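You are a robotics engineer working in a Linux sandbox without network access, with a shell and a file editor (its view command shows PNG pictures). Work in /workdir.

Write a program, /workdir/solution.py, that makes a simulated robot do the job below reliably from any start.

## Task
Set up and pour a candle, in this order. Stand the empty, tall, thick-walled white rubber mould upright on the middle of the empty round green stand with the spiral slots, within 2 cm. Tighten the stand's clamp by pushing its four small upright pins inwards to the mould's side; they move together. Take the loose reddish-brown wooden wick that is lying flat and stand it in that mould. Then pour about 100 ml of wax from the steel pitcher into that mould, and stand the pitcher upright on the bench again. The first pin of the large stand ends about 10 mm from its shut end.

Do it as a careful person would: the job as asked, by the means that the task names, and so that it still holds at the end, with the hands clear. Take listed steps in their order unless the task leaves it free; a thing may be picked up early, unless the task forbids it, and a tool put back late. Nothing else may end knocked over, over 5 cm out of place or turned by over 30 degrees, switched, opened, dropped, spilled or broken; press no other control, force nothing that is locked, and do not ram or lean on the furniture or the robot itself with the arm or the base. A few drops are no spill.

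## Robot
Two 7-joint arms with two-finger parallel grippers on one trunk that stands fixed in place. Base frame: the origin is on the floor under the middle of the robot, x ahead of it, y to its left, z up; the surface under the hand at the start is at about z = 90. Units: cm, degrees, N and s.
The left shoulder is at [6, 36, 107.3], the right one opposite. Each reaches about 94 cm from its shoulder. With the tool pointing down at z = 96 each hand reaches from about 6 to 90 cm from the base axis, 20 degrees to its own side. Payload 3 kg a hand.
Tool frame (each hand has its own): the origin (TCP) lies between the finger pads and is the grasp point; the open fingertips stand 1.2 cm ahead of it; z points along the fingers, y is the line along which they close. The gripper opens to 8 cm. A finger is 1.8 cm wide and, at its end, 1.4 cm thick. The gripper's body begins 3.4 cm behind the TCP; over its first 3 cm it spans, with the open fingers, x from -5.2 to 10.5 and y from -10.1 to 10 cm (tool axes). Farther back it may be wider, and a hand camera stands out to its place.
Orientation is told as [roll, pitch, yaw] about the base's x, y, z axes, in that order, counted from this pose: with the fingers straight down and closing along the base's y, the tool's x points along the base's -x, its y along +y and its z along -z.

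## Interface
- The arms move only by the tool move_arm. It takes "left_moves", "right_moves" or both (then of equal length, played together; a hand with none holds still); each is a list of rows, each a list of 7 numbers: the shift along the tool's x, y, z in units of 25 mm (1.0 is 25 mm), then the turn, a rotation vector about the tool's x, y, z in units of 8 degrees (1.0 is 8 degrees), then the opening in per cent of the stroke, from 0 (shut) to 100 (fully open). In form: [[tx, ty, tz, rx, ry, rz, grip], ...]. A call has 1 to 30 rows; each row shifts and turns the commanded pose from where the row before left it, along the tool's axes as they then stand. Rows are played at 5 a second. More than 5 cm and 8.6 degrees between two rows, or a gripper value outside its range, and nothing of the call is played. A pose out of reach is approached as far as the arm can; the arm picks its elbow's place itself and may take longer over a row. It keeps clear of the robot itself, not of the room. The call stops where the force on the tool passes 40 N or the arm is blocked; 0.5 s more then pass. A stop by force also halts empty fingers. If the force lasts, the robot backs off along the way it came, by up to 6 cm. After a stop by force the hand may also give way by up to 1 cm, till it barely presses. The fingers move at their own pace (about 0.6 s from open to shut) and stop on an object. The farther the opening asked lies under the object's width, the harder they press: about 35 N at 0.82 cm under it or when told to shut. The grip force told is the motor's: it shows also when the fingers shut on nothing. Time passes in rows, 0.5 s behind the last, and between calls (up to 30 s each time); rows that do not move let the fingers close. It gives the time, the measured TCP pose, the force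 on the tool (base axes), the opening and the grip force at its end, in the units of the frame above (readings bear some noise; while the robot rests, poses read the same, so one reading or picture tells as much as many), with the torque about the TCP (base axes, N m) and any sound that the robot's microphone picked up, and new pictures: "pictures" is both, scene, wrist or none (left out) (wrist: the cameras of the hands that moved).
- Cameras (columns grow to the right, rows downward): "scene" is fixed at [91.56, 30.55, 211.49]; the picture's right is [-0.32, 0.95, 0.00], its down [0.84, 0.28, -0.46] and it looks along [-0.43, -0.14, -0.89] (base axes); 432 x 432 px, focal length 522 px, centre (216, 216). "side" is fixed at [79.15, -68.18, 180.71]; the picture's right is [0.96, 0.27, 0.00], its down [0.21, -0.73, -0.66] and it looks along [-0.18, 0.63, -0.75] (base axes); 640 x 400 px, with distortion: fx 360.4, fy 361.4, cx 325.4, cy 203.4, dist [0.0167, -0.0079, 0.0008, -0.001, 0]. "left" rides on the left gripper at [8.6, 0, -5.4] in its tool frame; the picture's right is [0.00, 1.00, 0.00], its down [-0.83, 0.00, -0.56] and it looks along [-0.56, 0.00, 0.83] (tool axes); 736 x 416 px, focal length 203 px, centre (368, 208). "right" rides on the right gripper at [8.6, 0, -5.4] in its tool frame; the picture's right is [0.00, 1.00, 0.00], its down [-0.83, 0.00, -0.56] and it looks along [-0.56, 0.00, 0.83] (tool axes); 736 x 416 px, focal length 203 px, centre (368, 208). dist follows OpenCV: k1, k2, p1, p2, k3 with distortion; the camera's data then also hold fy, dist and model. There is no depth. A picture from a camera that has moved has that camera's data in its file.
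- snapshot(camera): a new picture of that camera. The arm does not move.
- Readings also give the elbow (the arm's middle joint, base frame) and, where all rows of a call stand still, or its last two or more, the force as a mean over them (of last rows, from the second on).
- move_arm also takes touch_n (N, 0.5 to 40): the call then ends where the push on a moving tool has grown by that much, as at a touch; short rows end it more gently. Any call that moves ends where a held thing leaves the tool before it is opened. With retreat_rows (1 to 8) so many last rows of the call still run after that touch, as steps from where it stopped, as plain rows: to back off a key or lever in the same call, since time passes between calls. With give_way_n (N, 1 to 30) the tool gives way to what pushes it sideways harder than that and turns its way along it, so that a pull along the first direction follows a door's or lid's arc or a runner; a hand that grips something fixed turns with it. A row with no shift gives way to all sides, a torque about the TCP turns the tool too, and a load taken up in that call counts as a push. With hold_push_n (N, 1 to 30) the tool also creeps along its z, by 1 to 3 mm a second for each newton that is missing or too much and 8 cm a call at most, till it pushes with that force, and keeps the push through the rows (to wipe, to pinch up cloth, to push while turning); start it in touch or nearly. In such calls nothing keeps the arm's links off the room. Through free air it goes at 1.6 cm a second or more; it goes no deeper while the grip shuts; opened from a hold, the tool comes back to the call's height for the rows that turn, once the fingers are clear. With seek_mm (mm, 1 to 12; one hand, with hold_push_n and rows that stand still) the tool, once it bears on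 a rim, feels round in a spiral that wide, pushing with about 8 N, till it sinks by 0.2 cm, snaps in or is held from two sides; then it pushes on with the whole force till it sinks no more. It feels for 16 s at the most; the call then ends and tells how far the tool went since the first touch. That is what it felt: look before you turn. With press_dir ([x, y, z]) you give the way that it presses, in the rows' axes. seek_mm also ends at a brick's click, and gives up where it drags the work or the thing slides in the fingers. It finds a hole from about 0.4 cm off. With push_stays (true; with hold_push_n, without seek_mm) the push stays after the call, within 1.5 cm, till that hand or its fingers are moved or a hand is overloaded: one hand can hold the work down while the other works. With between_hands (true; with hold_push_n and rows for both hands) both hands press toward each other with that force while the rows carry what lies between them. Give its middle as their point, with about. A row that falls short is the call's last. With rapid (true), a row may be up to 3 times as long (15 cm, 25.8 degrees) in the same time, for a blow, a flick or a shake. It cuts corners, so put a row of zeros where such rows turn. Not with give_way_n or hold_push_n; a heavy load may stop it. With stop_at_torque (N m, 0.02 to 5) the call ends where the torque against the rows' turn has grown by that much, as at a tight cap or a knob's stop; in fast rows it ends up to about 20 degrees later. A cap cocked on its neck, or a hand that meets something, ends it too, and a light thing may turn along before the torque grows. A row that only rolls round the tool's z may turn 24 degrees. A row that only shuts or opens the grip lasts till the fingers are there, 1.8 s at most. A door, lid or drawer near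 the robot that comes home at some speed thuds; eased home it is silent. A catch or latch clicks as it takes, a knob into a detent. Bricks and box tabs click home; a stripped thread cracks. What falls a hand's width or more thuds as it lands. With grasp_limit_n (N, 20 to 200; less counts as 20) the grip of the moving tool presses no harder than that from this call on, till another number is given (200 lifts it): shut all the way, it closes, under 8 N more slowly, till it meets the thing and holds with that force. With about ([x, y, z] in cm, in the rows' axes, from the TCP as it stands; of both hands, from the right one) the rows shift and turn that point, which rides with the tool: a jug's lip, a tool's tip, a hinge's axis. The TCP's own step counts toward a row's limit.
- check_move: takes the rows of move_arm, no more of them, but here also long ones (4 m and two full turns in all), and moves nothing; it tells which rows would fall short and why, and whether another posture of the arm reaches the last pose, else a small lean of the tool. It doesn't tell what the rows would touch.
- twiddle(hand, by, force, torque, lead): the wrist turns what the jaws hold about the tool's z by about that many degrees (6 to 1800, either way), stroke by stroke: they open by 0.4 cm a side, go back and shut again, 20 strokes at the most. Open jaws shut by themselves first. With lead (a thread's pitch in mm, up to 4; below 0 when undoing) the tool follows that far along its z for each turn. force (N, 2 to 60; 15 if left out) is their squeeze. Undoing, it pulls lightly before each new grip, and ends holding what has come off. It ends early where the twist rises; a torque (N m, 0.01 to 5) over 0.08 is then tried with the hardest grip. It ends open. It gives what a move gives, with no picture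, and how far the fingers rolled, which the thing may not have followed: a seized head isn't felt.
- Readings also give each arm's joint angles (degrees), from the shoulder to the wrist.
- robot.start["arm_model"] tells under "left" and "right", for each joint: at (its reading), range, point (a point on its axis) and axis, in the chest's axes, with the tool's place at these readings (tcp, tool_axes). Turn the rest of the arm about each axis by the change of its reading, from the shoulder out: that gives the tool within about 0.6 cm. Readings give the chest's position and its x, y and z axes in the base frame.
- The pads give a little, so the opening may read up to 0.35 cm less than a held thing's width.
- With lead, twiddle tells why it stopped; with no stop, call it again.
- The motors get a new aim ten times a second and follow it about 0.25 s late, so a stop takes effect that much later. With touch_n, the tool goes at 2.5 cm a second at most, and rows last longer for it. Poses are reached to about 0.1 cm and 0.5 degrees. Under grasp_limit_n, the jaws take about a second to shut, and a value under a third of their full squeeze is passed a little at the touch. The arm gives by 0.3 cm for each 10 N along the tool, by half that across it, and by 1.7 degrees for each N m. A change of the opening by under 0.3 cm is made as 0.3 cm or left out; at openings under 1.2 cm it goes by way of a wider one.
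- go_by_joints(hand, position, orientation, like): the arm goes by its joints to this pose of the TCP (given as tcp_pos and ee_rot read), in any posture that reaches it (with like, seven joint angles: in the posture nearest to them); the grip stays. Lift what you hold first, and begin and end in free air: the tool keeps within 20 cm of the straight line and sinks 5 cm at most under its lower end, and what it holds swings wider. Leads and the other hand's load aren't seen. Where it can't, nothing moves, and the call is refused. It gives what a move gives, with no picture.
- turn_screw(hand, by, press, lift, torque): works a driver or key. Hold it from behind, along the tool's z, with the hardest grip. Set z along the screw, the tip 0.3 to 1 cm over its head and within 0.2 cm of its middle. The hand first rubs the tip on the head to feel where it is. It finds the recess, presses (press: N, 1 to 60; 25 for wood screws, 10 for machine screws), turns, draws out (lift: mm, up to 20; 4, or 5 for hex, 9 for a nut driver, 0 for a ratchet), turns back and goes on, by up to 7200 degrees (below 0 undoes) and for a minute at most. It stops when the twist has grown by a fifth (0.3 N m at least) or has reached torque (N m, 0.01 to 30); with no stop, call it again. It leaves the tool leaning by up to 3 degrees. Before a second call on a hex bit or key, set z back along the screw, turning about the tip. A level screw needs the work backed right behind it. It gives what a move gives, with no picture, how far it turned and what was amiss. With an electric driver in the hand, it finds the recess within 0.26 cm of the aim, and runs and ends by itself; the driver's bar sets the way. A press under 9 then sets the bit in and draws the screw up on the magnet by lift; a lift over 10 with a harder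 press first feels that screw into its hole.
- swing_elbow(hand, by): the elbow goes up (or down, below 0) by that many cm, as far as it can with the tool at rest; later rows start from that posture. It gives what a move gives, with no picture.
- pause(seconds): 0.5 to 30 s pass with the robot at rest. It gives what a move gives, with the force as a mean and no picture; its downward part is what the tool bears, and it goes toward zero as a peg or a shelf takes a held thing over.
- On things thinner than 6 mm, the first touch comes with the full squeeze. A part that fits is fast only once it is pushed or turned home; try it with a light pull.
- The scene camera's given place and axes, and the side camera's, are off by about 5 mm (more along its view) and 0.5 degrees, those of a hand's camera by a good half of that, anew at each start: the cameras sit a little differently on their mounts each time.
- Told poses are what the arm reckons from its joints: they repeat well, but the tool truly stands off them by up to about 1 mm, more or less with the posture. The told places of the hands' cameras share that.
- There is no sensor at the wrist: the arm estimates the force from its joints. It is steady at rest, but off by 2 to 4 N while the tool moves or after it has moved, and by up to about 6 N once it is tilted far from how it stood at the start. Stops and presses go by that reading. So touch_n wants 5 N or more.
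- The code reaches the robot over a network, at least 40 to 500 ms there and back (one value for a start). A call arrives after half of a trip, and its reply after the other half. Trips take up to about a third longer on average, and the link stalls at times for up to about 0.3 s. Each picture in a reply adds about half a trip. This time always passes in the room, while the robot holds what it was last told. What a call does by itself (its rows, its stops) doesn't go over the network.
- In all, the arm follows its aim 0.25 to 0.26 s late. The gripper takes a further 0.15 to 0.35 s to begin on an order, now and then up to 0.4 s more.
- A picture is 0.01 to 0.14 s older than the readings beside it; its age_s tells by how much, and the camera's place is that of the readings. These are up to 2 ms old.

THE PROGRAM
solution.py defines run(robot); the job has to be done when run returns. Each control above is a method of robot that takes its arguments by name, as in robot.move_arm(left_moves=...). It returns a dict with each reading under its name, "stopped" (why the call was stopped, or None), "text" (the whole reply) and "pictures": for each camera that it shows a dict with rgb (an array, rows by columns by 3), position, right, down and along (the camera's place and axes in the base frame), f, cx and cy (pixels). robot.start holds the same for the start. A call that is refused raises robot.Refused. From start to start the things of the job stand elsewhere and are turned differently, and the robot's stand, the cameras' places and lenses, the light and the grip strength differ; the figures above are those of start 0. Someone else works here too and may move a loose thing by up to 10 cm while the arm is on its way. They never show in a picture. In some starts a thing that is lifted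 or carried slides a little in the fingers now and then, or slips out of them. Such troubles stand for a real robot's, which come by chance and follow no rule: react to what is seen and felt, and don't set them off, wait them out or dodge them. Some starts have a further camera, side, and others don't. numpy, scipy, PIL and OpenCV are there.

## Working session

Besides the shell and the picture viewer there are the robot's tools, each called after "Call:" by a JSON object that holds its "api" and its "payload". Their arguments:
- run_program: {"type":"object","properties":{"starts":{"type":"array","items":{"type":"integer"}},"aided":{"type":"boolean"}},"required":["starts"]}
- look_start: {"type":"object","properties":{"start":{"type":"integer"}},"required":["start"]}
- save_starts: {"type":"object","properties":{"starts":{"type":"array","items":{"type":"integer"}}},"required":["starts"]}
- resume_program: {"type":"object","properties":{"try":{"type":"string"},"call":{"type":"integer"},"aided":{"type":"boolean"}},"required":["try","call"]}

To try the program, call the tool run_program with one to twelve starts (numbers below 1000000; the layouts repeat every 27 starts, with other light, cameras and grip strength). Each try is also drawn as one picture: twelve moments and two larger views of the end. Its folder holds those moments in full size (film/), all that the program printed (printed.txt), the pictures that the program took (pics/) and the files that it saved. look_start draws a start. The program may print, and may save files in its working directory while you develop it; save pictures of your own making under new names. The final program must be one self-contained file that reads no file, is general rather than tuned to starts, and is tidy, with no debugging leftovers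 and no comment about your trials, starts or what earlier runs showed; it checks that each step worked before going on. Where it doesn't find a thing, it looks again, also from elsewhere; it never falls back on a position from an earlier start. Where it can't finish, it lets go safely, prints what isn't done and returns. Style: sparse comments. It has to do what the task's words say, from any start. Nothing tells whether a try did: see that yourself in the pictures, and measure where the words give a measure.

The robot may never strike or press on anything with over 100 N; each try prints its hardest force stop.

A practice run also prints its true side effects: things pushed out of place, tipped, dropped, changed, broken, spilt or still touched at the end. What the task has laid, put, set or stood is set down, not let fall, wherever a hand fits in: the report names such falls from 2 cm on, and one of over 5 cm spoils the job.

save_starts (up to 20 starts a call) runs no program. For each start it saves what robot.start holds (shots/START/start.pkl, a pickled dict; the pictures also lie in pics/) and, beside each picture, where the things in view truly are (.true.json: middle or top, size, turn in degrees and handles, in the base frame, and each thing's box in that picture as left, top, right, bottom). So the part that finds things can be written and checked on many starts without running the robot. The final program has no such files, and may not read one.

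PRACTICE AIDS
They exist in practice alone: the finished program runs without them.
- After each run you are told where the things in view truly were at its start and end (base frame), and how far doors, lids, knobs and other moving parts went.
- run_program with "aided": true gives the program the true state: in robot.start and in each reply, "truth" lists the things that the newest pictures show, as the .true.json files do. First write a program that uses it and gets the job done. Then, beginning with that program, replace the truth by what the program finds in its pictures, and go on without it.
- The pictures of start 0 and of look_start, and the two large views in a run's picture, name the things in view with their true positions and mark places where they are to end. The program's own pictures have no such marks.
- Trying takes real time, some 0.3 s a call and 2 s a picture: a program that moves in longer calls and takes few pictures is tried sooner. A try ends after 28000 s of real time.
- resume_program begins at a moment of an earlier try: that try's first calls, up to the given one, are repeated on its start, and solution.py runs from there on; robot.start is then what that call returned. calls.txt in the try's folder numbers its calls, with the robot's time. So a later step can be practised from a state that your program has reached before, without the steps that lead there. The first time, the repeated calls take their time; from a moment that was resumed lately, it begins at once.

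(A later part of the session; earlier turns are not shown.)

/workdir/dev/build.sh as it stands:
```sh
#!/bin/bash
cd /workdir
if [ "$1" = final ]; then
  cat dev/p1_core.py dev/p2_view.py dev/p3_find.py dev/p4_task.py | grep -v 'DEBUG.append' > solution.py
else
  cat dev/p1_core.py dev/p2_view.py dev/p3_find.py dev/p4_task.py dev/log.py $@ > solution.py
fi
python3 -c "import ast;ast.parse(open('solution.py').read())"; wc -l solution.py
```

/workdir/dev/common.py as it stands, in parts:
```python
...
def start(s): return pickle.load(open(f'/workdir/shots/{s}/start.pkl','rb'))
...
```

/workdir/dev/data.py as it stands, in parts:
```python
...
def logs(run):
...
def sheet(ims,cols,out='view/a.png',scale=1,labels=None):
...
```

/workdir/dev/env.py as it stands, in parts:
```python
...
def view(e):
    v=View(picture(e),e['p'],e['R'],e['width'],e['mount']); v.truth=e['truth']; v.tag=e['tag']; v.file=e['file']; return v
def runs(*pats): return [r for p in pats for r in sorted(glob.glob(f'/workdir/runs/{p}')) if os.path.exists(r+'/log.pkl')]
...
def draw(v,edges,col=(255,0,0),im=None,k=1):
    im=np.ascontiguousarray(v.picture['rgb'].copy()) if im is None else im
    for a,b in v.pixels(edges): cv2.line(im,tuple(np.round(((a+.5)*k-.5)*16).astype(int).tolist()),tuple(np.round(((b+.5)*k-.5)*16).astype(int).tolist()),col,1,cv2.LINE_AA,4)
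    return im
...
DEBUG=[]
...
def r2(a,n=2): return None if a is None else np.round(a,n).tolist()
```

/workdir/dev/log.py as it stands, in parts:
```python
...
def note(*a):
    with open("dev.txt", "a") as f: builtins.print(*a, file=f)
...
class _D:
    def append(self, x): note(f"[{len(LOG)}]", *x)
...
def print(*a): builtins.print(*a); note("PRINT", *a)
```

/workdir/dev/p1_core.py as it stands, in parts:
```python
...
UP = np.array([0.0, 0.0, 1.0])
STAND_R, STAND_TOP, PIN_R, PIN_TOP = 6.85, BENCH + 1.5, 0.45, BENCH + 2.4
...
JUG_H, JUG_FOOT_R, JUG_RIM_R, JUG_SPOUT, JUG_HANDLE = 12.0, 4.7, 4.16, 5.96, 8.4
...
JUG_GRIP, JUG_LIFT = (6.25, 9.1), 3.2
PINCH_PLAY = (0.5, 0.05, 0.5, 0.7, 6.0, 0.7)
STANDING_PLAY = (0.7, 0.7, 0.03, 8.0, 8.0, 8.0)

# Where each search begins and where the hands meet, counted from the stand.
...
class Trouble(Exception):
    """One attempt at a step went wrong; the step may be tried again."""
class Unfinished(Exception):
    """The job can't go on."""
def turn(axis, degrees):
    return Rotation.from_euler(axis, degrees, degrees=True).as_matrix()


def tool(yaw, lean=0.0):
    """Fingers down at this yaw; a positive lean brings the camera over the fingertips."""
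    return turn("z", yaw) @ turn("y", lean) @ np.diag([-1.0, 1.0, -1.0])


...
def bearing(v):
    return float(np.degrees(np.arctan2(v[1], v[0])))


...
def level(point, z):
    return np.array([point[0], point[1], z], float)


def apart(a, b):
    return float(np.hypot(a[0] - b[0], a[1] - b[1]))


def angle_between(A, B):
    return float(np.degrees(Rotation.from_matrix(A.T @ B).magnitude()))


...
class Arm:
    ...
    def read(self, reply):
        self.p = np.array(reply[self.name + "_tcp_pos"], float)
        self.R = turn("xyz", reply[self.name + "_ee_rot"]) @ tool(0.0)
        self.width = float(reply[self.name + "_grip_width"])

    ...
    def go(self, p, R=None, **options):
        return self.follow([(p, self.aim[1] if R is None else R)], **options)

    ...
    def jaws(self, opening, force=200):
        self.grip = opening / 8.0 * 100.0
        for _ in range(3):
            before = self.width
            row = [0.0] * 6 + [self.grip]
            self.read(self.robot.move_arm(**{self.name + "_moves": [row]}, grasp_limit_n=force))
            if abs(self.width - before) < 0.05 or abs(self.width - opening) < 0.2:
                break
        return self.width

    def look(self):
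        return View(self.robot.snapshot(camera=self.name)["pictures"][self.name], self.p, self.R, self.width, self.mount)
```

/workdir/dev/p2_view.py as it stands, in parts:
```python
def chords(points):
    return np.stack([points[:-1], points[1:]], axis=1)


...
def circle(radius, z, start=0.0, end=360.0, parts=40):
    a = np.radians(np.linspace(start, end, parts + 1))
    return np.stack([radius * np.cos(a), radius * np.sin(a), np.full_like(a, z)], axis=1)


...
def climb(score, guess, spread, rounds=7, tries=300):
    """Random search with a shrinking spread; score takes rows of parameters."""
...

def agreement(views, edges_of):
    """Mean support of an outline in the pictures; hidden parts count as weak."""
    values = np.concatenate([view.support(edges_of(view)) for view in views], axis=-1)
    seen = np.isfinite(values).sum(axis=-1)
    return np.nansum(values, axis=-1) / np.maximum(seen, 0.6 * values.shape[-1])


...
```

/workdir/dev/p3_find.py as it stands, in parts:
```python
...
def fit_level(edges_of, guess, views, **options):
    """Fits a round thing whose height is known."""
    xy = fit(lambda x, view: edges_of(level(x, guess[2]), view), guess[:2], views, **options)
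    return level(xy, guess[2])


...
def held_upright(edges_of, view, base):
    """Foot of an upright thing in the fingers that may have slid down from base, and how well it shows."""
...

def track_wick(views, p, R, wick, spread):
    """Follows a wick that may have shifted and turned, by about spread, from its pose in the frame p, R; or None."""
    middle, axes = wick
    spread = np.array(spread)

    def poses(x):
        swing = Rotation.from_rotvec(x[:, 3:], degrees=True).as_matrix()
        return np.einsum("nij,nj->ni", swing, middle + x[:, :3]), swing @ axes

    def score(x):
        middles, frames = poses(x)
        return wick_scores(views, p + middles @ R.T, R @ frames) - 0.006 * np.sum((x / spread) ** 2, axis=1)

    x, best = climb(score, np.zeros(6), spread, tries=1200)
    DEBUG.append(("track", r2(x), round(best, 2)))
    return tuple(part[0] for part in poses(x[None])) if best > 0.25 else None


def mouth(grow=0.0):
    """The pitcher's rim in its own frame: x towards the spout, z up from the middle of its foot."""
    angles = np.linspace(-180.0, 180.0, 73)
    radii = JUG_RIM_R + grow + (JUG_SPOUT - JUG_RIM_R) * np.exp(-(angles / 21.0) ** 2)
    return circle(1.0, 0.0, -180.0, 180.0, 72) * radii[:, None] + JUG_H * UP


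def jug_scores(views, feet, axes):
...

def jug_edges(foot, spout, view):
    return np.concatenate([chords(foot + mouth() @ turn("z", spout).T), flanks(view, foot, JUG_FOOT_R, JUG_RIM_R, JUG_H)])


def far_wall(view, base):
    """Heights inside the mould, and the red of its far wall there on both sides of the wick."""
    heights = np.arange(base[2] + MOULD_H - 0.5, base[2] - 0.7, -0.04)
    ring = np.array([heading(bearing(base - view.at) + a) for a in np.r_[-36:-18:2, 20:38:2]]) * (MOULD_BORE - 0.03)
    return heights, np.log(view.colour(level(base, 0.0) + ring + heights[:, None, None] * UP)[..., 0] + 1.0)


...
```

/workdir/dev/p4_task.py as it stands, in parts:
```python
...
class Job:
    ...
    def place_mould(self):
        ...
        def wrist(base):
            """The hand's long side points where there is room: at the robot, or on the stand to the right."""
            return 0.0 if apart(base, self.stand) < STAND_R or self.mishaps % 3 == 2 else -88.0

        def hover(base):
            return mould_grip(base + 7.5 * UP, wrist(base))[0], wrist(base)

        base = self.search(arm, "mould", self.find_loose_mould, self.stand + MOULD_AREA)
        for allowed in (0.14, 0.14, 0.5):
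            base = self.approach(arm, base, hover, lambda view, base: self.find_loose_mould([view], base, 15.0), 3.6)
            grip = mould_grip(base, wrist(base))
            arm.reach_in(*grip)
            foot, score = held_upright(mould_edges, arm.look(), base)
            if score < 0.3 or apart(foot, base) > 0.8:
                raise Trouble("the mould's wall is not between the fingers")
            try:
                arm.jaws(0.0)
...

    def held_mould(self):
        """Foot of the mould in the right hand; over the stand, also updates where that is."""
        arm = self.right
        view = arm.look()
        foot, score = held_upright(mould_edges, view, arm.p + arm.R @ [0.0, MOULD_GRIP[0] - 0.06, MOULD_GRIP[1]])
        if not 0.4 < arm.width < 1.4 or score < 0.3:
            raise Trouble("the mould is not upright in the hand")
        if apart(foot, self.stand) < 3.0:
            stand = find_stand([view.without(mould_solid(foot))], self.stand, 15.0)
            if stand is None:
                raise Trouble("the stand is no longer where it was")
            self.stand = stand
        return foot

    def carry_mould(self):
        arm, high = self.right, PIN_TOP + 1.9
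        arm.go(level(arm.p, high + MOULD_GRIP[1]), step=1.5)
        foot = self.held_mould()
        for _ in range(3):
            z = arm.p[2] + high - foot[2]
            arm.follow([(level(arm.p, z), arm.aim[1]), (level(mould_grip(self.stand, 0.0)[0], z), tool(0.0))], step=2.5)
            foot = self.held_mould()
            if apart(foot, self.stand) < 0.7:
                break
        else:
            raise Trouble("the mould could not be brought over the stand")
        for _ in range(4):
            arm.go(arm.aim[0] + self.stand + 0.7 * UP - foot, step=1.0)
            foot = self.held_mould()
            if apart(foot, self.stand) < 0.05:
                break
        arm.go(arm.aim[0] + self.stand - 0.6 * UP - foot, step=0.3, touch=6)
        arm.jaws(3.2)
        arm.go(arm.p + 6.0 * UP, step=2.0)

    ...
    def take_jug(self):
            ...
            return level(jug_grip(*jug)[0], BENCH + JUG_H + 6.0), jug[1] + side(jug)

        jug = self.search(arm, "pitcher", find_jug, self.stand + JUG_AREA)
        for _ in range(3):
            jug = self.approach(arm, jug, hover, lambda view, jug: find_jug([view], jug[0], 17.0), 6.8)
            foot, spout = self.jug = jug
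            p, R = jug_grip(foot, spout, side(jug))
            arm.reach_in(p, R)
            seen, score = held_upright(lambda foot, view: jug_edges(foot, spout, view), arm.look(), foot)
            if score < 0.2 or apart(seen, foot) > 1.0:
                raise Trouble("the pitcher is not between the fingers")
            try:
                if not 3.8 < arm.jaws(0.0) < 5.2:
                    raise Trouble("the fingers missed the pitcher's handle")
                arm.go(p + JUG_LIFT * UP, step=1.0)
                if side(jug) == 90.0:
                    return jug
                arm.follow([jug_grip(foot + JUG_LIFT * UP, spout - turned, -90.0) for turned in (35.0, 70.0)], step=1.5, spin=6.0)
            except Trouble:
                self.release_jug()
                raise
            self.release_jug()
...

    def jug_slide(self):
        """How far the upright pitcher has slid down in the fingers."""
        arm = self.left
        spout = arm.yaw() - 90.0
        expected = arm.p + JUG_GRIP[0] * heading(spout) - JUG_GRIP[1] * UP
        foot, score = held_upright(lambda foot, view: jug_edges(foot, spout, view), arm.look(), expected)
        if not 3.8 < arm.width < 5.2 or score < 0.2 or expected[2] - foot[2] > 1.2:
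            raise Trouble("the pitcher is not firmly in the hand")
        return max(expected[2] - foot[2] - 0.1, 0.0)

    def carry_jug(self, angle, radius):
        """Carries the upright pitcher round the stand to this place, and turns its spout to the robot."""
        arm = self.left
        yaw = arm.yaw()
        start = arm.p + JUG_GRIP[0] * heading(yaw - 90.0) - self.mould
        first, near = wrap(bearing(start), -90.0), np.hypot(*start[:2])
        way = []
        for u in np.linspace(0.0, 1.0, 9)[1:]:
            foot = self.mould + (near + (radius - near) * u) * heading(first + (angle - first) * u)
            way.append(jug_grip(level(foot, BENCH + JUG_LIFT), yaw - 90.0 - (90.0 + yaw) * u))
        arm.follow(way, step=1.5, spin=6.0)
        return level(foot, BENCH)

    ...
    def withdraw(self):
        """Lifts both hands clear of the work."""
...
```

View /workdir/view/a.png

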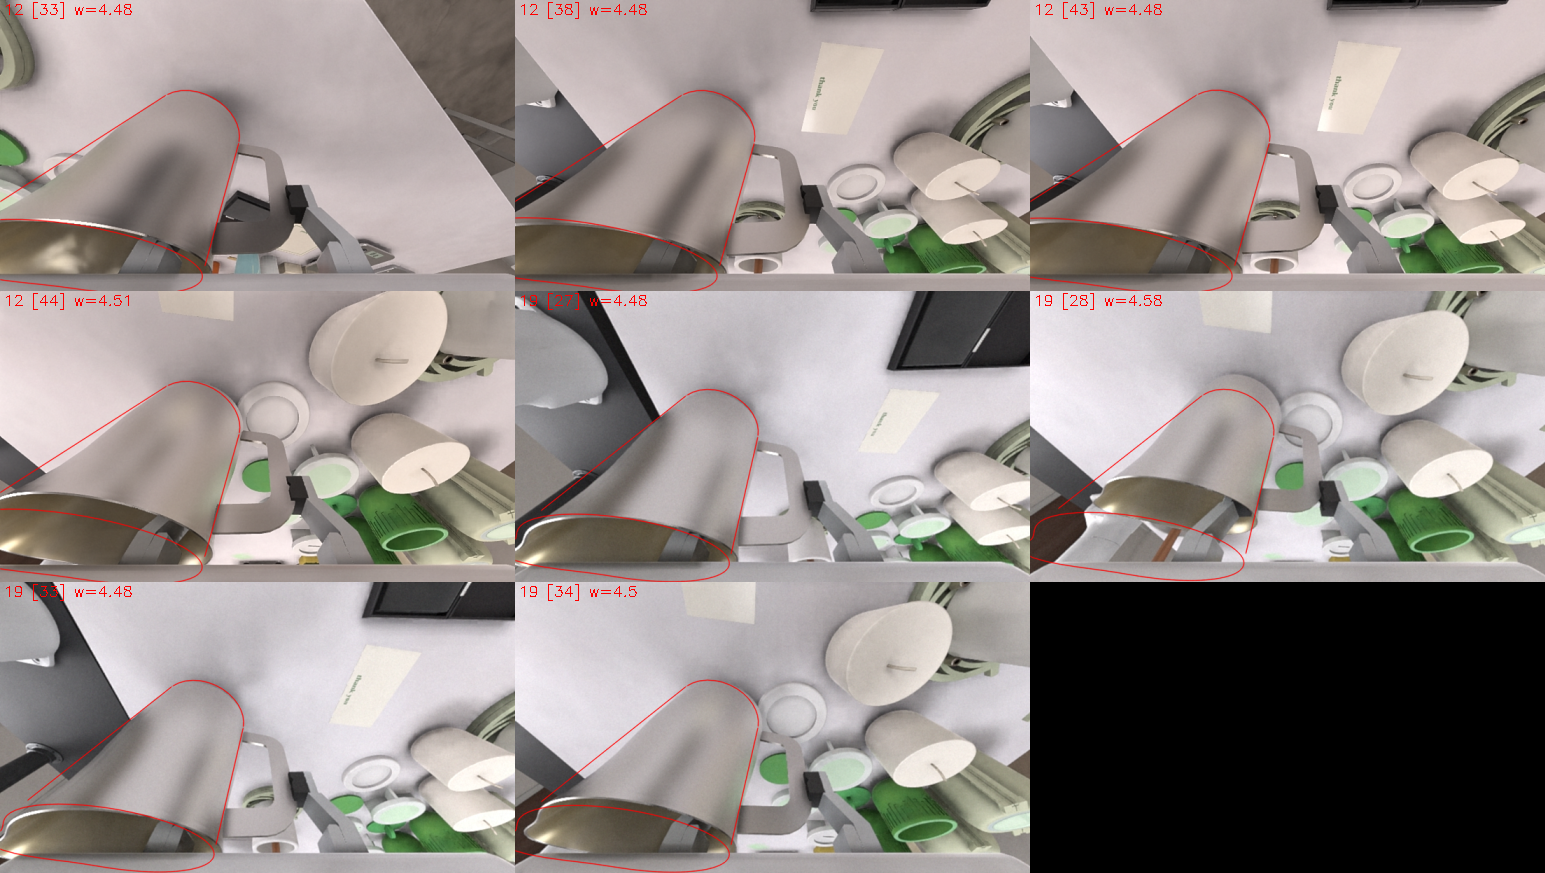

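```bash
cd /workdir; python3 - <<'E'
s=open('dev/p3_find.py').read()
def swap(start,end,new):
    global s
    a=s.index(start); b=s.index(end,a) if end else len(s)
    s=s[:a]+new+s[b:]
swap('def track_wick(','def mouth(','')
swap('def jug_edges(','def far_wall(','')
open('dev/p3_find.py','w').write(s)
s=open('dev/p2_view.py').read()
s=s.replace('''def agreement(views, edges_of):''','''def track(scores, views, p, R, thing, spread):
    """Follows a thing that may have shifted and turned, by about spread, from its pose in the frame p, R; or None."""
    origin, axes = thing
    spread = np.array(spread)

    def poses(x):
        swing = Rotation.from_rotvec(x[:, 3:], degrees=True).as_matrix()
        return np.einsum("nij,nj->ni", swing, origin + x[:, :3]), swing @ axes

    def score(x):
        origins, frames = poses(x)
        return scores(views, p + origins @ R.T, R @ frames) - 0.006 * np.sum((x / spread) ** 2, axis=1)

    x, best = climb(score, np.zeros(6), spread, tries=1200)
    DEBUG.append(("track", scores.__name__[:3], r2(x), round(best, 2)))
    return tuple(part[0] for part in poses(x[None])) if best > 0.25 else None


def agreement(views, edges_of):''')
open('dev/p2_view.py','w').write(s)
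s=open('dev/p4_task.py').read()
s=s.replace("track_wick(","track(wick_scores, ")
open('dev/p4_task.py','w').write(s)
E
cat > /tmp/t13.py <<'E'
exec(open('/workdir/dev/env.py').read())
def js(views, feet, axes):
    def placed(points): return feet[:, None] + np.einsum("nij,pj->npi", axes, points)
    v=views[0]; t=bearing((v.at-feet[0])@axes[0])
    arc=placed(circle(JUG_FOOT_R,0.1,t-55,t+55,16))
    return 0.75*jug_scores(views,feet,axes)+0.25*agreement(views,lambda view: np.stack([arc[:,:-1],arc[:,1:]],axis=2))
ims=[];lab=[]
for r in runs('021_*','020_start7'):
    L=logs(r)
    for i,e in enumerate(L):
        if e['tag'].startswith('jug_slide'):
            v=view(e); held=(np.array([0,-6.25,9.1]),tool(90).T); o=[]
            for f in (jug_scores,js):
                res=track(f,[v],v.p,v.R,held,(.2,.15,.8,1.5,3,1.5)); o.append(DEBUG[-1][2:])
            print(r[-2:],i+1,*o)
            if r[-2:] in('12','19'):
                f,A=v.p+v.R@res[0],v.R@res[1]; ims.append(draw(v,np.concatenate([chords(f+mouth()@A.T),chords(f+circle(4.7,.1)@A.T)])))
sheet(ims[1:7],3,'/workdir/view/a.png',0.6)
E
python3 /tmp/t13.py | sed 's/, /,/g'
```

```text
12 33 ([-0.17,0.15,0.31,-0.36,3.42,-0.66],0.67) ([-0.35,0.0,0.41,0.87,1.31,-1.07],0.62)
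12 38 ([-0.41,0.07,0.33,-0.28,3.77,0.19],0.63) ([-0.4,0.14,0.29,-0.52,4.01,0.44],0.56)
12 43 ([-0.14,0.05,0.43,0.41,4.48,-0.8],0.66) ([-0.08,0.21,0.31,-0.38,4.05,-0.71],0.59)
12 44 ([-0.21,0.27,0.54,0.26,0.39,1.2],0.71) ([-0.24,0.29,0.52,-0.13,-0.05,0.57],0.7)
13 31 ([0.18,0.02,0.43,2.05,3.93,-1.09],0.75) ([-0.03,0.03,0.1,1.11,-0.04,-1.22],0.67)
13 32 ([0.03,0.16,0.41,0.62,2.12,0.03],0.82) ([0.01,0.18,0.32,0.68,0.44,-0.95],0.73)
14 29 ([-0.08,-0.03,0.26,0.82,2.13,-0.28],0.74) ([-0.11,0.01,0.06,0.19,0.17,-1.32],0.72)
14 30 ([0.05,0.01,0.34,1.27,3.18,-0.61],0.78) ([-0.06,0.06,0.22,1.66,0.58,-0.51],0.7)
15 29 ([-0.03,0.14,0.24,2.09,2.08,-0.15],0.72) ([-0.14,0.2,0.11,2.44,-0.02,0.14],0.66)
15 30 ([0.02,0.08,0.3,1.91,3.12,-0.19],0.77) ([-0.12,0.04,0.0,0.63,0.08,-0.53],0.7)
16 32 ([-0.09,0.03,0.42,0.9,2.77,-1.58],0.71) ([-0.32,0.04,0.37,1.52,0.67,-0.58],0.64)
16 33 ([-0.12,0.15,0.34,0.65,2.77,-1.14],0.71) ([-0.27,0.1,0.34,1.62,0.53,-0.96],0.65)
17 28 ([0.05,0.09,0.42,1.79,2.93,-2.21],0.7) ([-0.23,0.01,0.09,0.89,-0.53,-0.25],0.62)
17 29 ([0.02,0.12,0.39,1.63,3.76,0.56],0.72) ([-0.09,-0.03,0.11,1.04,-0.33,-1.54],0.63)
18 28 ([-0.23,0.13,0.39,0.69,2.01,-1.25],0.73) ([-0.07,0.18,0.31,0.42,3.55,0.67],0.67)
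18 29 ([0.03,0.15,0.36,1.81,3.28,0.07],0.73) ([-0.1,-0.04,0.11,0.69,0.02,-1.19],0.65)
19 27 ([0.19,0.11,0.38,1.8,3.61,-1.5],0.76) ([-0.04,0.23,0.25,0.92,3.24,0.72],0.69)
19 28 ([-0.28,-0.13,2.36,-1.23,8.93,-1.19],0.67) ([-0.13,-0.0,2.33,-1.5,9.65,-1.72],0.59)
19 33 ([0.04,0.08,0.32,1.41,4.08,0.09],0.75) ([-0.13,0.16,0.19,2.44,0.23,-0.26],0.66)
19 34 ([-0.04,0.18,0.37,-0.14,1.89,0.23],0.83) ([-0.03,0.21,0.29,-0.36,0.66,0.14],0.75)
t7 27 ([0.06,0.01,0.31,1.33,2.19,-0.79],0.75) ([-0.07,-0.0,0.1,0.92,-0.34,-0.97],0.68)
t7 28 ([0.04,0.1,0.31,1.72,1.97,-0.22],0.78) ([-0.02,0.04,0.06,0.47,-0.37,-0.87],0.71)
```

View /workdir/view/a.png

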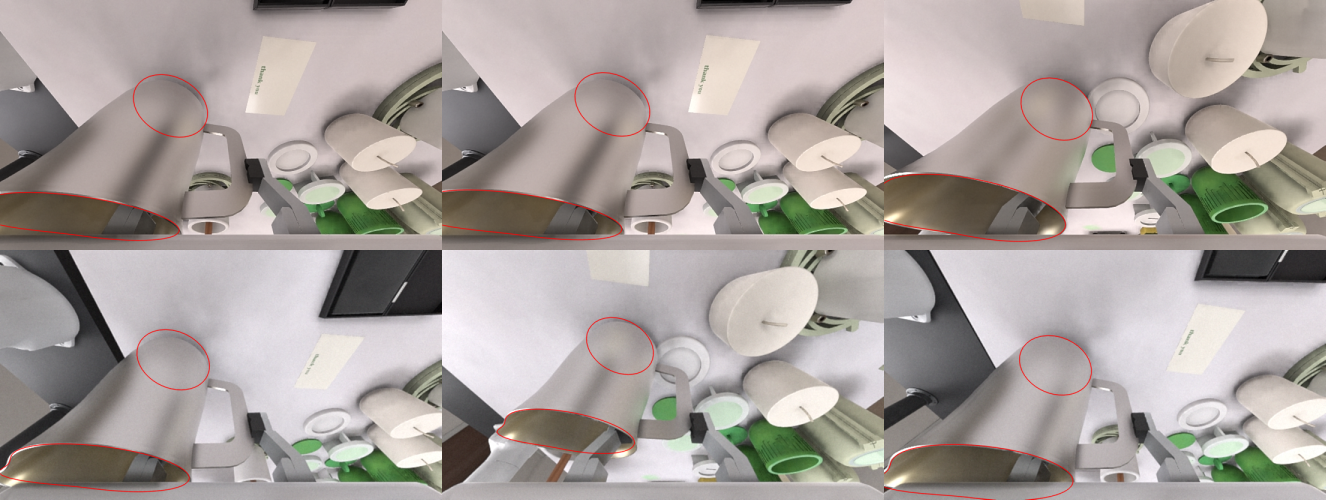

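```bash
cd /workdir; python3 - <<'E'
s=open('dev/p4_task.py').read()
def swap(start,end,new):
    global s
    a=s.index(start); b=s.index(end,a)
    s=s[:a]+new+s[b:]
swap("            seen, score = held_upright(lambda foot, view: jug_edges","            try:\n                if not 3.8",'''            seen = track(jug_scores, [arm.look()], foot, turn("z", spout), (np.zeros(3), np.eye(3)), STANDING_JUG_PLAY)
            if seen is None or np.linalg.norm(seen[0]) > 1.3:
                raise Trouble("the pitcher is not between the fingers")
''')
swap("    def jug_slide(","    def carry_jug(",'''    def jug_slide(self):
        """How far the pitcher has slid down in the fingers."""
        arm = self.left
        held = np.array([0.0, -JUG_GRIP[0], JUG_GRIP[1]]), tool(90.0).T
        seen = track(jug_scores, [arm.look()], arm.p, arm.R, held, HELD_JUG_PLAY)
        if not 3.8 < arm.width < 5.2 or seen is None or seen[0][2] > held[0][2] + 1.2 or angle_between(seen[1], held[1]) > 10.0:
            raise Trouble("the pitcher is not firmly in the hand")
        return max(seen[0][2] - held[0][2] - 0.35, 0.0)

''')
swap("        for _ in range(4):\n            arm.go(arm.aim[0] + self.stand + 0.7","        arm.jaws(3.2)\n        arm.go(arm.p + 6.0",'''        for _ in range(3):
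            arm.go(arm.aim[0] + self.stand + 0.7 * UP - foot, step=1.0)
            foot = self.held_mould()
            if apart(foot, self.stand) < 0.1:
                break
        for last in (False, False, True):
            arm.go(arm.aim[0] + self.stand - 0.6 * UP - foot, step=0.3, touch=6)
            foot = self.held_mould(resting=True)
            DEBUG.append(("resting", r2(foot - self.stand)))
            if last or apart(foot, self.stand) < 0.07:
                break
            arm.go(arm.aim[0] + 0.6 * UP)
            arm.go(arm.aim[0] + self.stand - foot)
            foot = self.stand + 0.5 * UP
''')
s=s.replace("def held_mould(self):","def held_mould(self, resting=False):")
s=s.replace('''            self.stand = stand
        return foot
''','''            self.stand = stand
        return fit_level(mould_edges, level(foot, STAND_TOP), [view]) if resting and foot[2] < STAND_TOP + 0.3 else foot
''')
s=s.replace("for allowed in (0.14, 0.14, 0.5):","for allowed in (0.12, 0.14, 0.5):")
open('dev/p4_task.py','w').write(s)
s=open('dev/p1_core.py').read()
s=s.replace('''PINCH_PLAY = (0.5, 0.05, 0.5, 0.7, 6.0, 0.7)
STANDING_PLAY = (0.7, 0.7, 0.03, 8.0, 8.0, 8.0)
''','''
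# How far a thing is expected to stray from its pose: three shifts, three turns.
HELD_WICK_PLAY, STANDING_WICK_PLAY = (0.5, 0.05, 0.5, 0.7, 6.0, 0.7), (0.7, 0.7, 0.03, 8.0, 8.0, 8.0)
HELD_JUG_PLAY, STANDING_JUG_PLAY = (0.2, 0.15, 0.8, 1.5, 3.0, 1.5), (0.6, 0.6, 0.2, 1.0, 1.0, 3.0)
''')
open('dev/p1_core.py','w').write(s)
s=open('dev/p4_task.py').read()
s=s.replace("PINCH_PLAY","HELD_WICK_PLAY").replace("STANDING_PLAY","STANDING_WICK_PLAY")
open('dev/p4_task.py','w').write(s)
E
cat > dev/fault.py <<'E'

import os
PLAN = dict(FAULTS)
RNG = [None]
_follow2, _read = Arm.follow, Arm.read
def _truth(robot, name):
    for cam in ("scene", "right", "left"):
        for t in robot.snapshot(camera=cam).get("truth", []):
            if t["name"] == name and "centre" in t: return t["centre"], t.get("yaw"), t.get("tilt")
def _ff(self, way, step=3.5, spin=8.0, touch=None, **k):
    if RNG[0] is None: RNG[0] = np.random.default_rng(int(abs(self.robot.start["right_tcp_pos"][0]) * 100) + SEED)
    f = sys._getframe(1); names = []
    while f: names.append(f.f_code.co_name); f = f.f_back
    kind = None
    if self.grip == 0 and self.width > 0.02 and not touch and "set_down" not in names and not sys.exc_info()[0]:
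        if "hand_over" in names and self.name == "right": kind = "wick_right"
        elif names[0] == "stand_wick" and self.name == "left": kind = "wick_left"
        elif "carry_mould" in names: kind = "mould"
        elif "carry_jug" in names: kind = "jug"
    rows = self.rows(way, step, spin)
    if kind and PLAN.get(kind, 0) > 0 and len(rows) > 2 and RNG[0].random() < CHANCE.get(kind, 1):
        PLAN[kind] -= 1
        n = int(RNG[0].integers(1, len(rows) + 1)); w = self.width
        opened = [r[:6] + [min((w + 1.2) / 8 * 100, 100)] for r in (rows[n:n + 4] + [[0.0] * 7] * 4)[:4]]
        rest = rows[n + 4:] + [[0.0] * 7] * 3 if kind == "wick_left" else [[0.0] * 7] * 3
        seq = rows[:n] + opened + rest
        while seq: self.read(self.robot.move_arm(**{self.name + "_moves": seq[:30]})); seq = seq[30:]
        self.aim = (self.p, self.R)
        note("FAULT", kind, f"{n}/{len(rows)}", _truth(self.robot, {"w": "spare wooden wick", "m": "spare candle mould", "j": "steel pouring pitcher"}[kind[0]]))
        if kind != "wick_left": raise Trouble("injected slip")
        return False
    return _follow2(self, way, step, spin, touch, **k)
Arm.follow = _ff
def _attempt(self, step):
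    if step.__name__ in SKIP: return
    for self.mishaps in range(12):
        try: return step()
        except (Trouble, self.robot.Refused) as trouble:
            note("PRINT again:", trouble); self.withdraw()
    raise Unfinished("12 times")
Job.attempt = _attempt
for _n in ("drag_wick", "take_by_tip", "hand_over"):
    def _w(self, wick, _n=_n, _o=getattr(Job, _n)):
        note("PRINT", _n, r2(wick[0] - level(self.stand, 0), 1), r2(wick[1][:, 0]), "true", _truth(self.robot, "spare wooden wick")); return _o(self, wick)
    setattr(Job, _n, _w)
E
cat > /tmp/cfg.py <<'E'

FAULTS = dict(wick_right=2, wick_left=4); CHANCE = dict(wick_right=0.3); SEED = 0; SKIP = ("tighten_clamp", "pour", "check_result")
E
dev/build.sh /tmp/cfg.py dev/fault.py
```

```text
1363 solution.py
```

Call:
{"api": "run_program", "payload": {"starts": [20,21,22], "aided": true}}

```text
start 20: the program ran to its end; ended at 538 s after 336 calls; force stops 0; side effects: none; picture: runs/022_start20/film.png
truly, at the start (base frame, cm): spare candle mould middle [58.4, -13.5, 93.5], turned -96.0 degrees; large centring stand top [55.0, 5.0, 91.5], turned -95.0 degrees; first pin of the large stand middle [55.0, -0.7, 91.9], slid to -0.5 (shut -0.6, open 1.9); spare wooden wick middle [45.0, -2.6, 90.4], turned 0.0 degrees; steel pouring pitcher middle [46.8, 30.8, 96.0], turned -91.0 degrees; bench casting area top [73.5, 5.0, 90.0], turned -90.0 degrees; third pin of the large stand middle [55.0, 10.6, 91.9], slid to -0.5 (shut -0.6, open 1.9); thank-you card middle [65.5, 32.5, 90.0], turned -96.0 degrees; fourth pin of the large stand middle [49.4, 5.0, 91.9], slid to -0.5 (shut -0.6, open 1.9); large stand spiral plate middle [55.0, 4.9, 91.2], turned to -14.0 degrees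 (shut -14.0, open 51.0); small flat lid mould middle [72.3, 17.0, 90.5], turned -90.0 degrees; large centring stand middle [55.0, 5.0, 90.4], turned -90.0 degrees; small candle middle [78.8, 24.7, 93.3], turned 10.0 degrees; ink pad middle [64.9, 45.5, 90.7], turned -90.0 degrees; ink pad lid middle [72.2, 45.5, 90.3], turned to 180.0 degrees (shut 0.0, open 180.0); flat pot lid middle [71.8, 5.5, 90.3], turned -90.0 degrees
truly, at the end (base frame, cm): spare candle mould middle [54.6, 5.5, 95.0], turned -11.0 degrees; large centring stand top [54.7, 4.9, 91.5], turned -92.0 degrees; first pin of the large stand middle [54.7, -0.7, 91.9], slid to -0.4 (shut -0.6, open 1.9); spare wooden wick middle [55.0, 5.0, 98.4], turned 0.0 degrees; steel pouring pitcher middle [46.8, 30.8, 96.0], turned -91.0 degrees; bench casting area top [73.5, 5.0, 90.0], turned -90.0 degrees; second pin of the large stand middle [60.3, 4.8, 91.9], slid to -0.4 (shut -0.6, open 1.9); large stand spiral plate middle [54.8, 4.8, 91.2], turned to -11.0 degrees (shut -14.0, open 51.0); fourth pin of the large stand middle [49.2, 4.9, 91.9], slid to -0.4 (shut -0.6, open 1.9); large centring stand middle [54.7, 4.9, 90.4], turned -90.0 degrees; flat pot lid middle [71.8, 5.5, 90.3], turned -90.0 degrees; flat disc casting middle [75.2, -5.9, 91.2], turned -90.0 degrees; large flat lid mould middle [75.2, -5.9, 90.7], turned -90.0 degrees; small flat lid mould middle [72.3, 17.0, 90.5], turned -90.0 degrees; knobbed disc casting middle [80.6, 8.2, 92.2], turned -66.0 degrees; small finned lid mould middle [80.6, 8.2, 91.7], turned -66.0 degrees
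truly, parts that move: first pin of the large stand slides from -6 (shut) to 19 (open) mm: -5 at the start, -5 to -4 on the way, -4 at the end; third pin of the large stand slides from -6 (shut) to 19 (open) mm: -5 at the start, -5 to -4 on the way, -4 at the end; fourth pin of the large stand slides from -6 (shut) to 19 (open) mm: -5 at the start, -5 to -4 on the way, -4 at the end; large stand spiral plate turns from -14 (shut) to 51 (open) degrees: -14 at the start, -14 to -11 on the way, -11 at the end; ink pad lid turns from 0 (shut) to 180 (open) degrees: 180 at the start, 180 to 180 on the way, 180 at the end; second pin of the large stand slides from -6 (shut) to 19 (open) mm: -5 at the start, -5 to -4 on the way, -4 at the end; vibrating plate slides from -2 (shut) to 5 (open) mm: 0 at the start, 0 to 0 on the way, 0 at the end; vibrator switch turns from 0 (shut) to 50 (open) degrees: -0 at the start, -0 to -0 on the way, -0 at the end
the right arm stopped short (out of reach)
the right arm stopped short (out of reach)
the right arm stopped short (out of reach)
the right arm stopped short (out of reach)
the right arm stopped short (out of reach)
Done; about 0 ml poured.

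start 21: the program ran to its end; ended at 473 s after 298 calls; force stops 0; side effects: none; picture: runs/022_start21/film.png
truly, at the start (base frame, cm): spare candle mould middle [66.7, -26.4, 93.5], turned -86.0 degrees; large centring stand top [55.0, 0.0, 91.5], turned -95.0 degrees; first pin of the large stand middle [55.0, -5.6, 91.9], slid to -0.5 (shut -0.6, open 1.9); spare wooden wick middle [45.0, -7.6, 90.4], turned 0.0 degrees; steel pouring pitcher middle [38.2, 35.3, 96.0], turned 100.0 degrees; bench casting area top [73.5, 0.0, 90.0], turned -90.0 degrees; third pin of the large stand middle [55.0, 5.6, 91.9], slid to -0.5 (shut -0.6, open 1.9); second pin of the large stand middle [60.6, 0.0, 91.9], slid to -0.5 (shut -0.6, open 1.9); small flat lid mould middle [72.3, 12.0, 90.5], turned -90.0 degrees; small candle middle [78.8, 19.7, 93.3], turned 10.0 degrees; large stand spiral plate middle [55.0, -0.1, 91.2], turned to -14.0 degrees (shut -14.0, open 51.0); large centring stand middle [55.0, 0.0, 90.4], turned -90.0 degrees; fourth pin of the large stand middle [49.4, 0.0, 91.9], slid to -0.5 (shut -0.6, open 1.9); flat pot lid middle [71.8, 0.5, 90.3], turned -90.0 degrees; knobbed disc casting middle [80.6, 3.2, 92.2], turned -65.0 degrees; thank-you card middle [65.5, 27.5, 90.0], turned -96.0 degrees
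truly, at the end (base frame, cm): spare candle mould middle [55.0, 0.0, 95.0], turned 2.0 degrees; large centring stand top [55.0, 0.0, 91.5], turned -95.0 degrees; first pin of the large stand middle [55.0, -5.6, 91.9], slid to -0.49 (shut -0.6, open 1.9); spare wooden wick middle [62.6, -17.6, 90.8], turned -172.0 degrees; steel pouring pitcher middle [38.2, 35.3, 96.0], turned 100.0 degrees; bench casting area top [73.5, 0.0, 90.0], turned -90.0 degrees; second pin of the large stand middle [60.7, 0.0, 91.9], slid to -0.49 (shut -0.6, open 1.9); flat disc casting middle [75.2, -10.9, 91.2], turned -90.0 degrees; large stand spiral plate middle [55.1, 0.0, 91.2], turned to -13.7 degrees (shut -14.0, open 51.0); large flat lid mould middle [75.2, -10.9, 90.7], turned -90.0 degrees; large centring stand middle [55.0, 0.0, 90.4], turned -91.0 degrees; fourth pin of the large stand middle [49.4, 0.1, 91.9], slid to -0.49 (shut -0.6, open 1.9); third pin of the large stand middle [55.1, 5.7, 91.9], slid to -0.49 (shut -0.6, open 1.9); flat pot lid middle [71.8, 0.5, 90.3], turned -90.0 degrees; large finned lid mould middle [84.3, -21.7, 92.0], turned -98.0 degrees; ink pad middle [64.9, 40.5, 90.7], turned -90.0 degrees
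truly, parts that move: first pin of the large stand slides from -6 (shut) to 19 (open) mm: -5 at the start, -5 to -4.9 on the way, -4.9 at the end; third pin of the large stand slides from -6 (shut) to 19 (open) mm: -5 at the start, -5 to -4.9 on the way, -4.9 at the end; second pin of the large stand slides from -6 (shut) to 19 (open) mm: -5 at the start, -5 to -4.9 on the way, -4.9 at the end; large stand spiral plate turns from -14 (shut) to 51 (open) degrees: -14 at the start, -14 to -13.7 on the way, -13.7 at the end; fourth pin of the large stand slides from -6 (shut) to 19 (open) mm: -5 at the start, -5 to -4.9 on the way, -4.9 at the end; ink pad lid turns from 0 (shut) to 180 (open) degrees: 180 at the start, 180 to 180 on the way, 180 at the end; vibrator switch turns from 0 (shut) to 50 (open) degrees: -0 at the start, -0 to -0 on the way, -0 at the end; vibrating plate slides from -2 (shut) to 5 (open) mm: 0 at the start, 0 to 0 on the way, 0 at the end
Stopped, because 12 times. Not done: standing the wick in the mould; pouring and putting the pitcher back; the last check.

start 22: the program ran to its end; ended at 111 s after 70 calls; force stops 0; side effects: none; picture: runs/022_start22/film.png
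truly, at the start (base frame, cm): spare candle mould middle [59.0, -22.0, 93.5], turned -90.0 degrees; large centring stand top [55.0, 0.0, 91.5], turned -95.0 degrees; first pin of the large stand middle [55.0, -5.6, 91.9], slid to -0.5 (shut -0.6, open 1.9); spare wooden wick middle [45.0, -7.6, 90.4], turned 0.0 degrees; steel pouring pitcher middle [39.2, 10.7, 96.0], turned 100.0 degrees; bench casting area top [73.5, 0.0, 90.0], turned -90.0 degrees; third pin of the large stand middle [55.0, 5.6, 91.9], slid to -0.5 (shut -0.6, open 1.9); thank-you card middle [65.5, 27.5, 90.0], turned -96.0 degrees; second pin of the large stand middle [60.6, 0.0, 91.9], slid to -0.5 (shut -0.6, open 1.9); large stand spiral plate middle [55.0, -0.1, 91.2], turned to -14.0 degrees (shut -14.0, open 51.0); fourth pin of the large stand middle [49.4, 0.0, 91.9], slid to -0.5 (shut -0.6, open 1.9); small flat lid mould middle [72.3, 12.0, 90.5], turned -90.0 degrees; large centring stand middle [55.0, 0.0, 90.4], turned -90.0 degrees; small candle middle [78.8, 19.7, 93.3], turned 10.0 degrees; flat pot lid middle [71.8, 0.5, 90.3], turned -90.0 degrees; ink pad middle [64.9, 40.5, 90.7], turned -90.0 degrees
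truly, at the end (base frame, cm): spare candle mould middle [55.0, 0.0, 95.0], turned -2.0 degrees; large centring stand top [55.0, 0.1, 91.5], turned -95.0 degrees; first pin of the large stand middle [55.0, -5.6, 91.9], slid to -0.5 (shut -0.6, open 1.9); spare wooden wick middle [55.0, -0.1, 98.4], turned 0.0 degrees; steel pouring pitcher middle [39.2, 10.7, 96.0], turned 100.0 degrees; bench casting area top [73.5, 0.0, 90.0], turned -90.0 degrees; fourth pin of the large stand middle [49.4, 0.1, 91.9], slid to -0.5 (shut -0.6, open 1.9); large stand spiral plate middle [55.1, 0.0, 91.2], turned to -14.0 degrees (shut -14.0, open 51.0); second pin of the large stand middle [60.7, 0.0, 91.9], slid to -0.5 (shut -0.6, open 1.9); third pin of the large stand middle [55.1, 5.7, 91.9], slid to -0.5 (shut -0.6, open 1.9); large centring stand middle [55.0, 0.1, 90.4], turned -90.0 degrees; flat pot lid middle [71.8, 0.5, 90.3], turned -90.0 degrees; flat disc casting middle [75.2, -10.9, 91.2], turned -90.0 degrees; large flat lid mould middle [75.2, -10.9, 90.7], turned -90.0 degrees; small flat lid mould middle [72.3, 12.0, 90.5], turned -90.0 degrees; knobbed disc casting middle [80.6, 3.2, 92.2], turned -65.0 degrees
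truly, parts that move: first pin of the large stand slides from -6 (shut) to 19 (open) mm: -5 at the start, -5 to -5 on the way, -5 at the end; third pin of the large stand slides from -6 (shut) to 19 (open) mm: -5 at the start, -5 to -5 on the way, -5 at the end; second pin of the large stand slides from -6 (shut) to 19 (open) mm: -5 at the start, -5 to -5 on the way, -5 at the end; large stand spiral plate turns from -14 (shut) to 51 (open) degrees: -14 at the start, -14 to -14 on the way, -14 at the end; fourth pin of the large stand slides from -6 (shut) to 19 (open) mm: -5 at the start, -5 to -5 on the way, -5 at the end; ink pad lid turns from 0 (shut) to 180 (open) degrees: 180 at the start, 180 to 180 on the way, 180 at the end; vibrating plate slides from -2 (shut) to 5 (open) mm: 0 at the start, 0 to 0 on the way, 0 at the end; vibrator switch turns from 0 (shut) to 50 (open) degrees: -0 at the start, -0 to -0 on the way, -0 at the end
Done; about 0 ml poured.
```

```bash
cd /workdir; ls; ls dev; wc -l dev/*.py; cat dev/build.sh
```

```text
dev
pics
runs
shots
solution.py
start0
view
aided.py
base.py
build.sh
common.py
crop.py
data.py
env.py
exp.py
fault.py
final_v1.py
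ik.py
log.py
mont.py
p1_core.py
p2_view.py
p3_find.py
p4_task.py
padfit.py
rep.py
   127 dev/aided.py
    61 dev/base.py
    27 dev/common.py
    13 dev/crop.py
    35 dev/data.py
    30 dev/env.py
    27 dev/exp.py
    45 dev/fault.py
  1253 dev/final_v1.py
    14 dev/ik.py
    46 dev/log.py
    11 dev/mont.py
   190 dev/p1_core.py
   260 dev/p2_view.py
   255 dev/p3_find.py
   565 dev/p4_task.py
    63 dev/padfit.py
    10 dev/rep.py
  3032 total
#!/bin/bash
cd /workdir
if [ "$1" = final ]; then
  cat dev/p1_core.py dev/p2_view.py dev/p3_find.py dev/p4_task.py | grep -v 'DEBUG.append' > solution.py
else
  cat dev/p1_core.py dev/p2_view.py dev/p3_find.py dev/p4_task.py dev/log.py $@ > solution.py
fi
python3 -c "import ast;ast.parse(open('solution.py').read())"; wc -l solution.py
```

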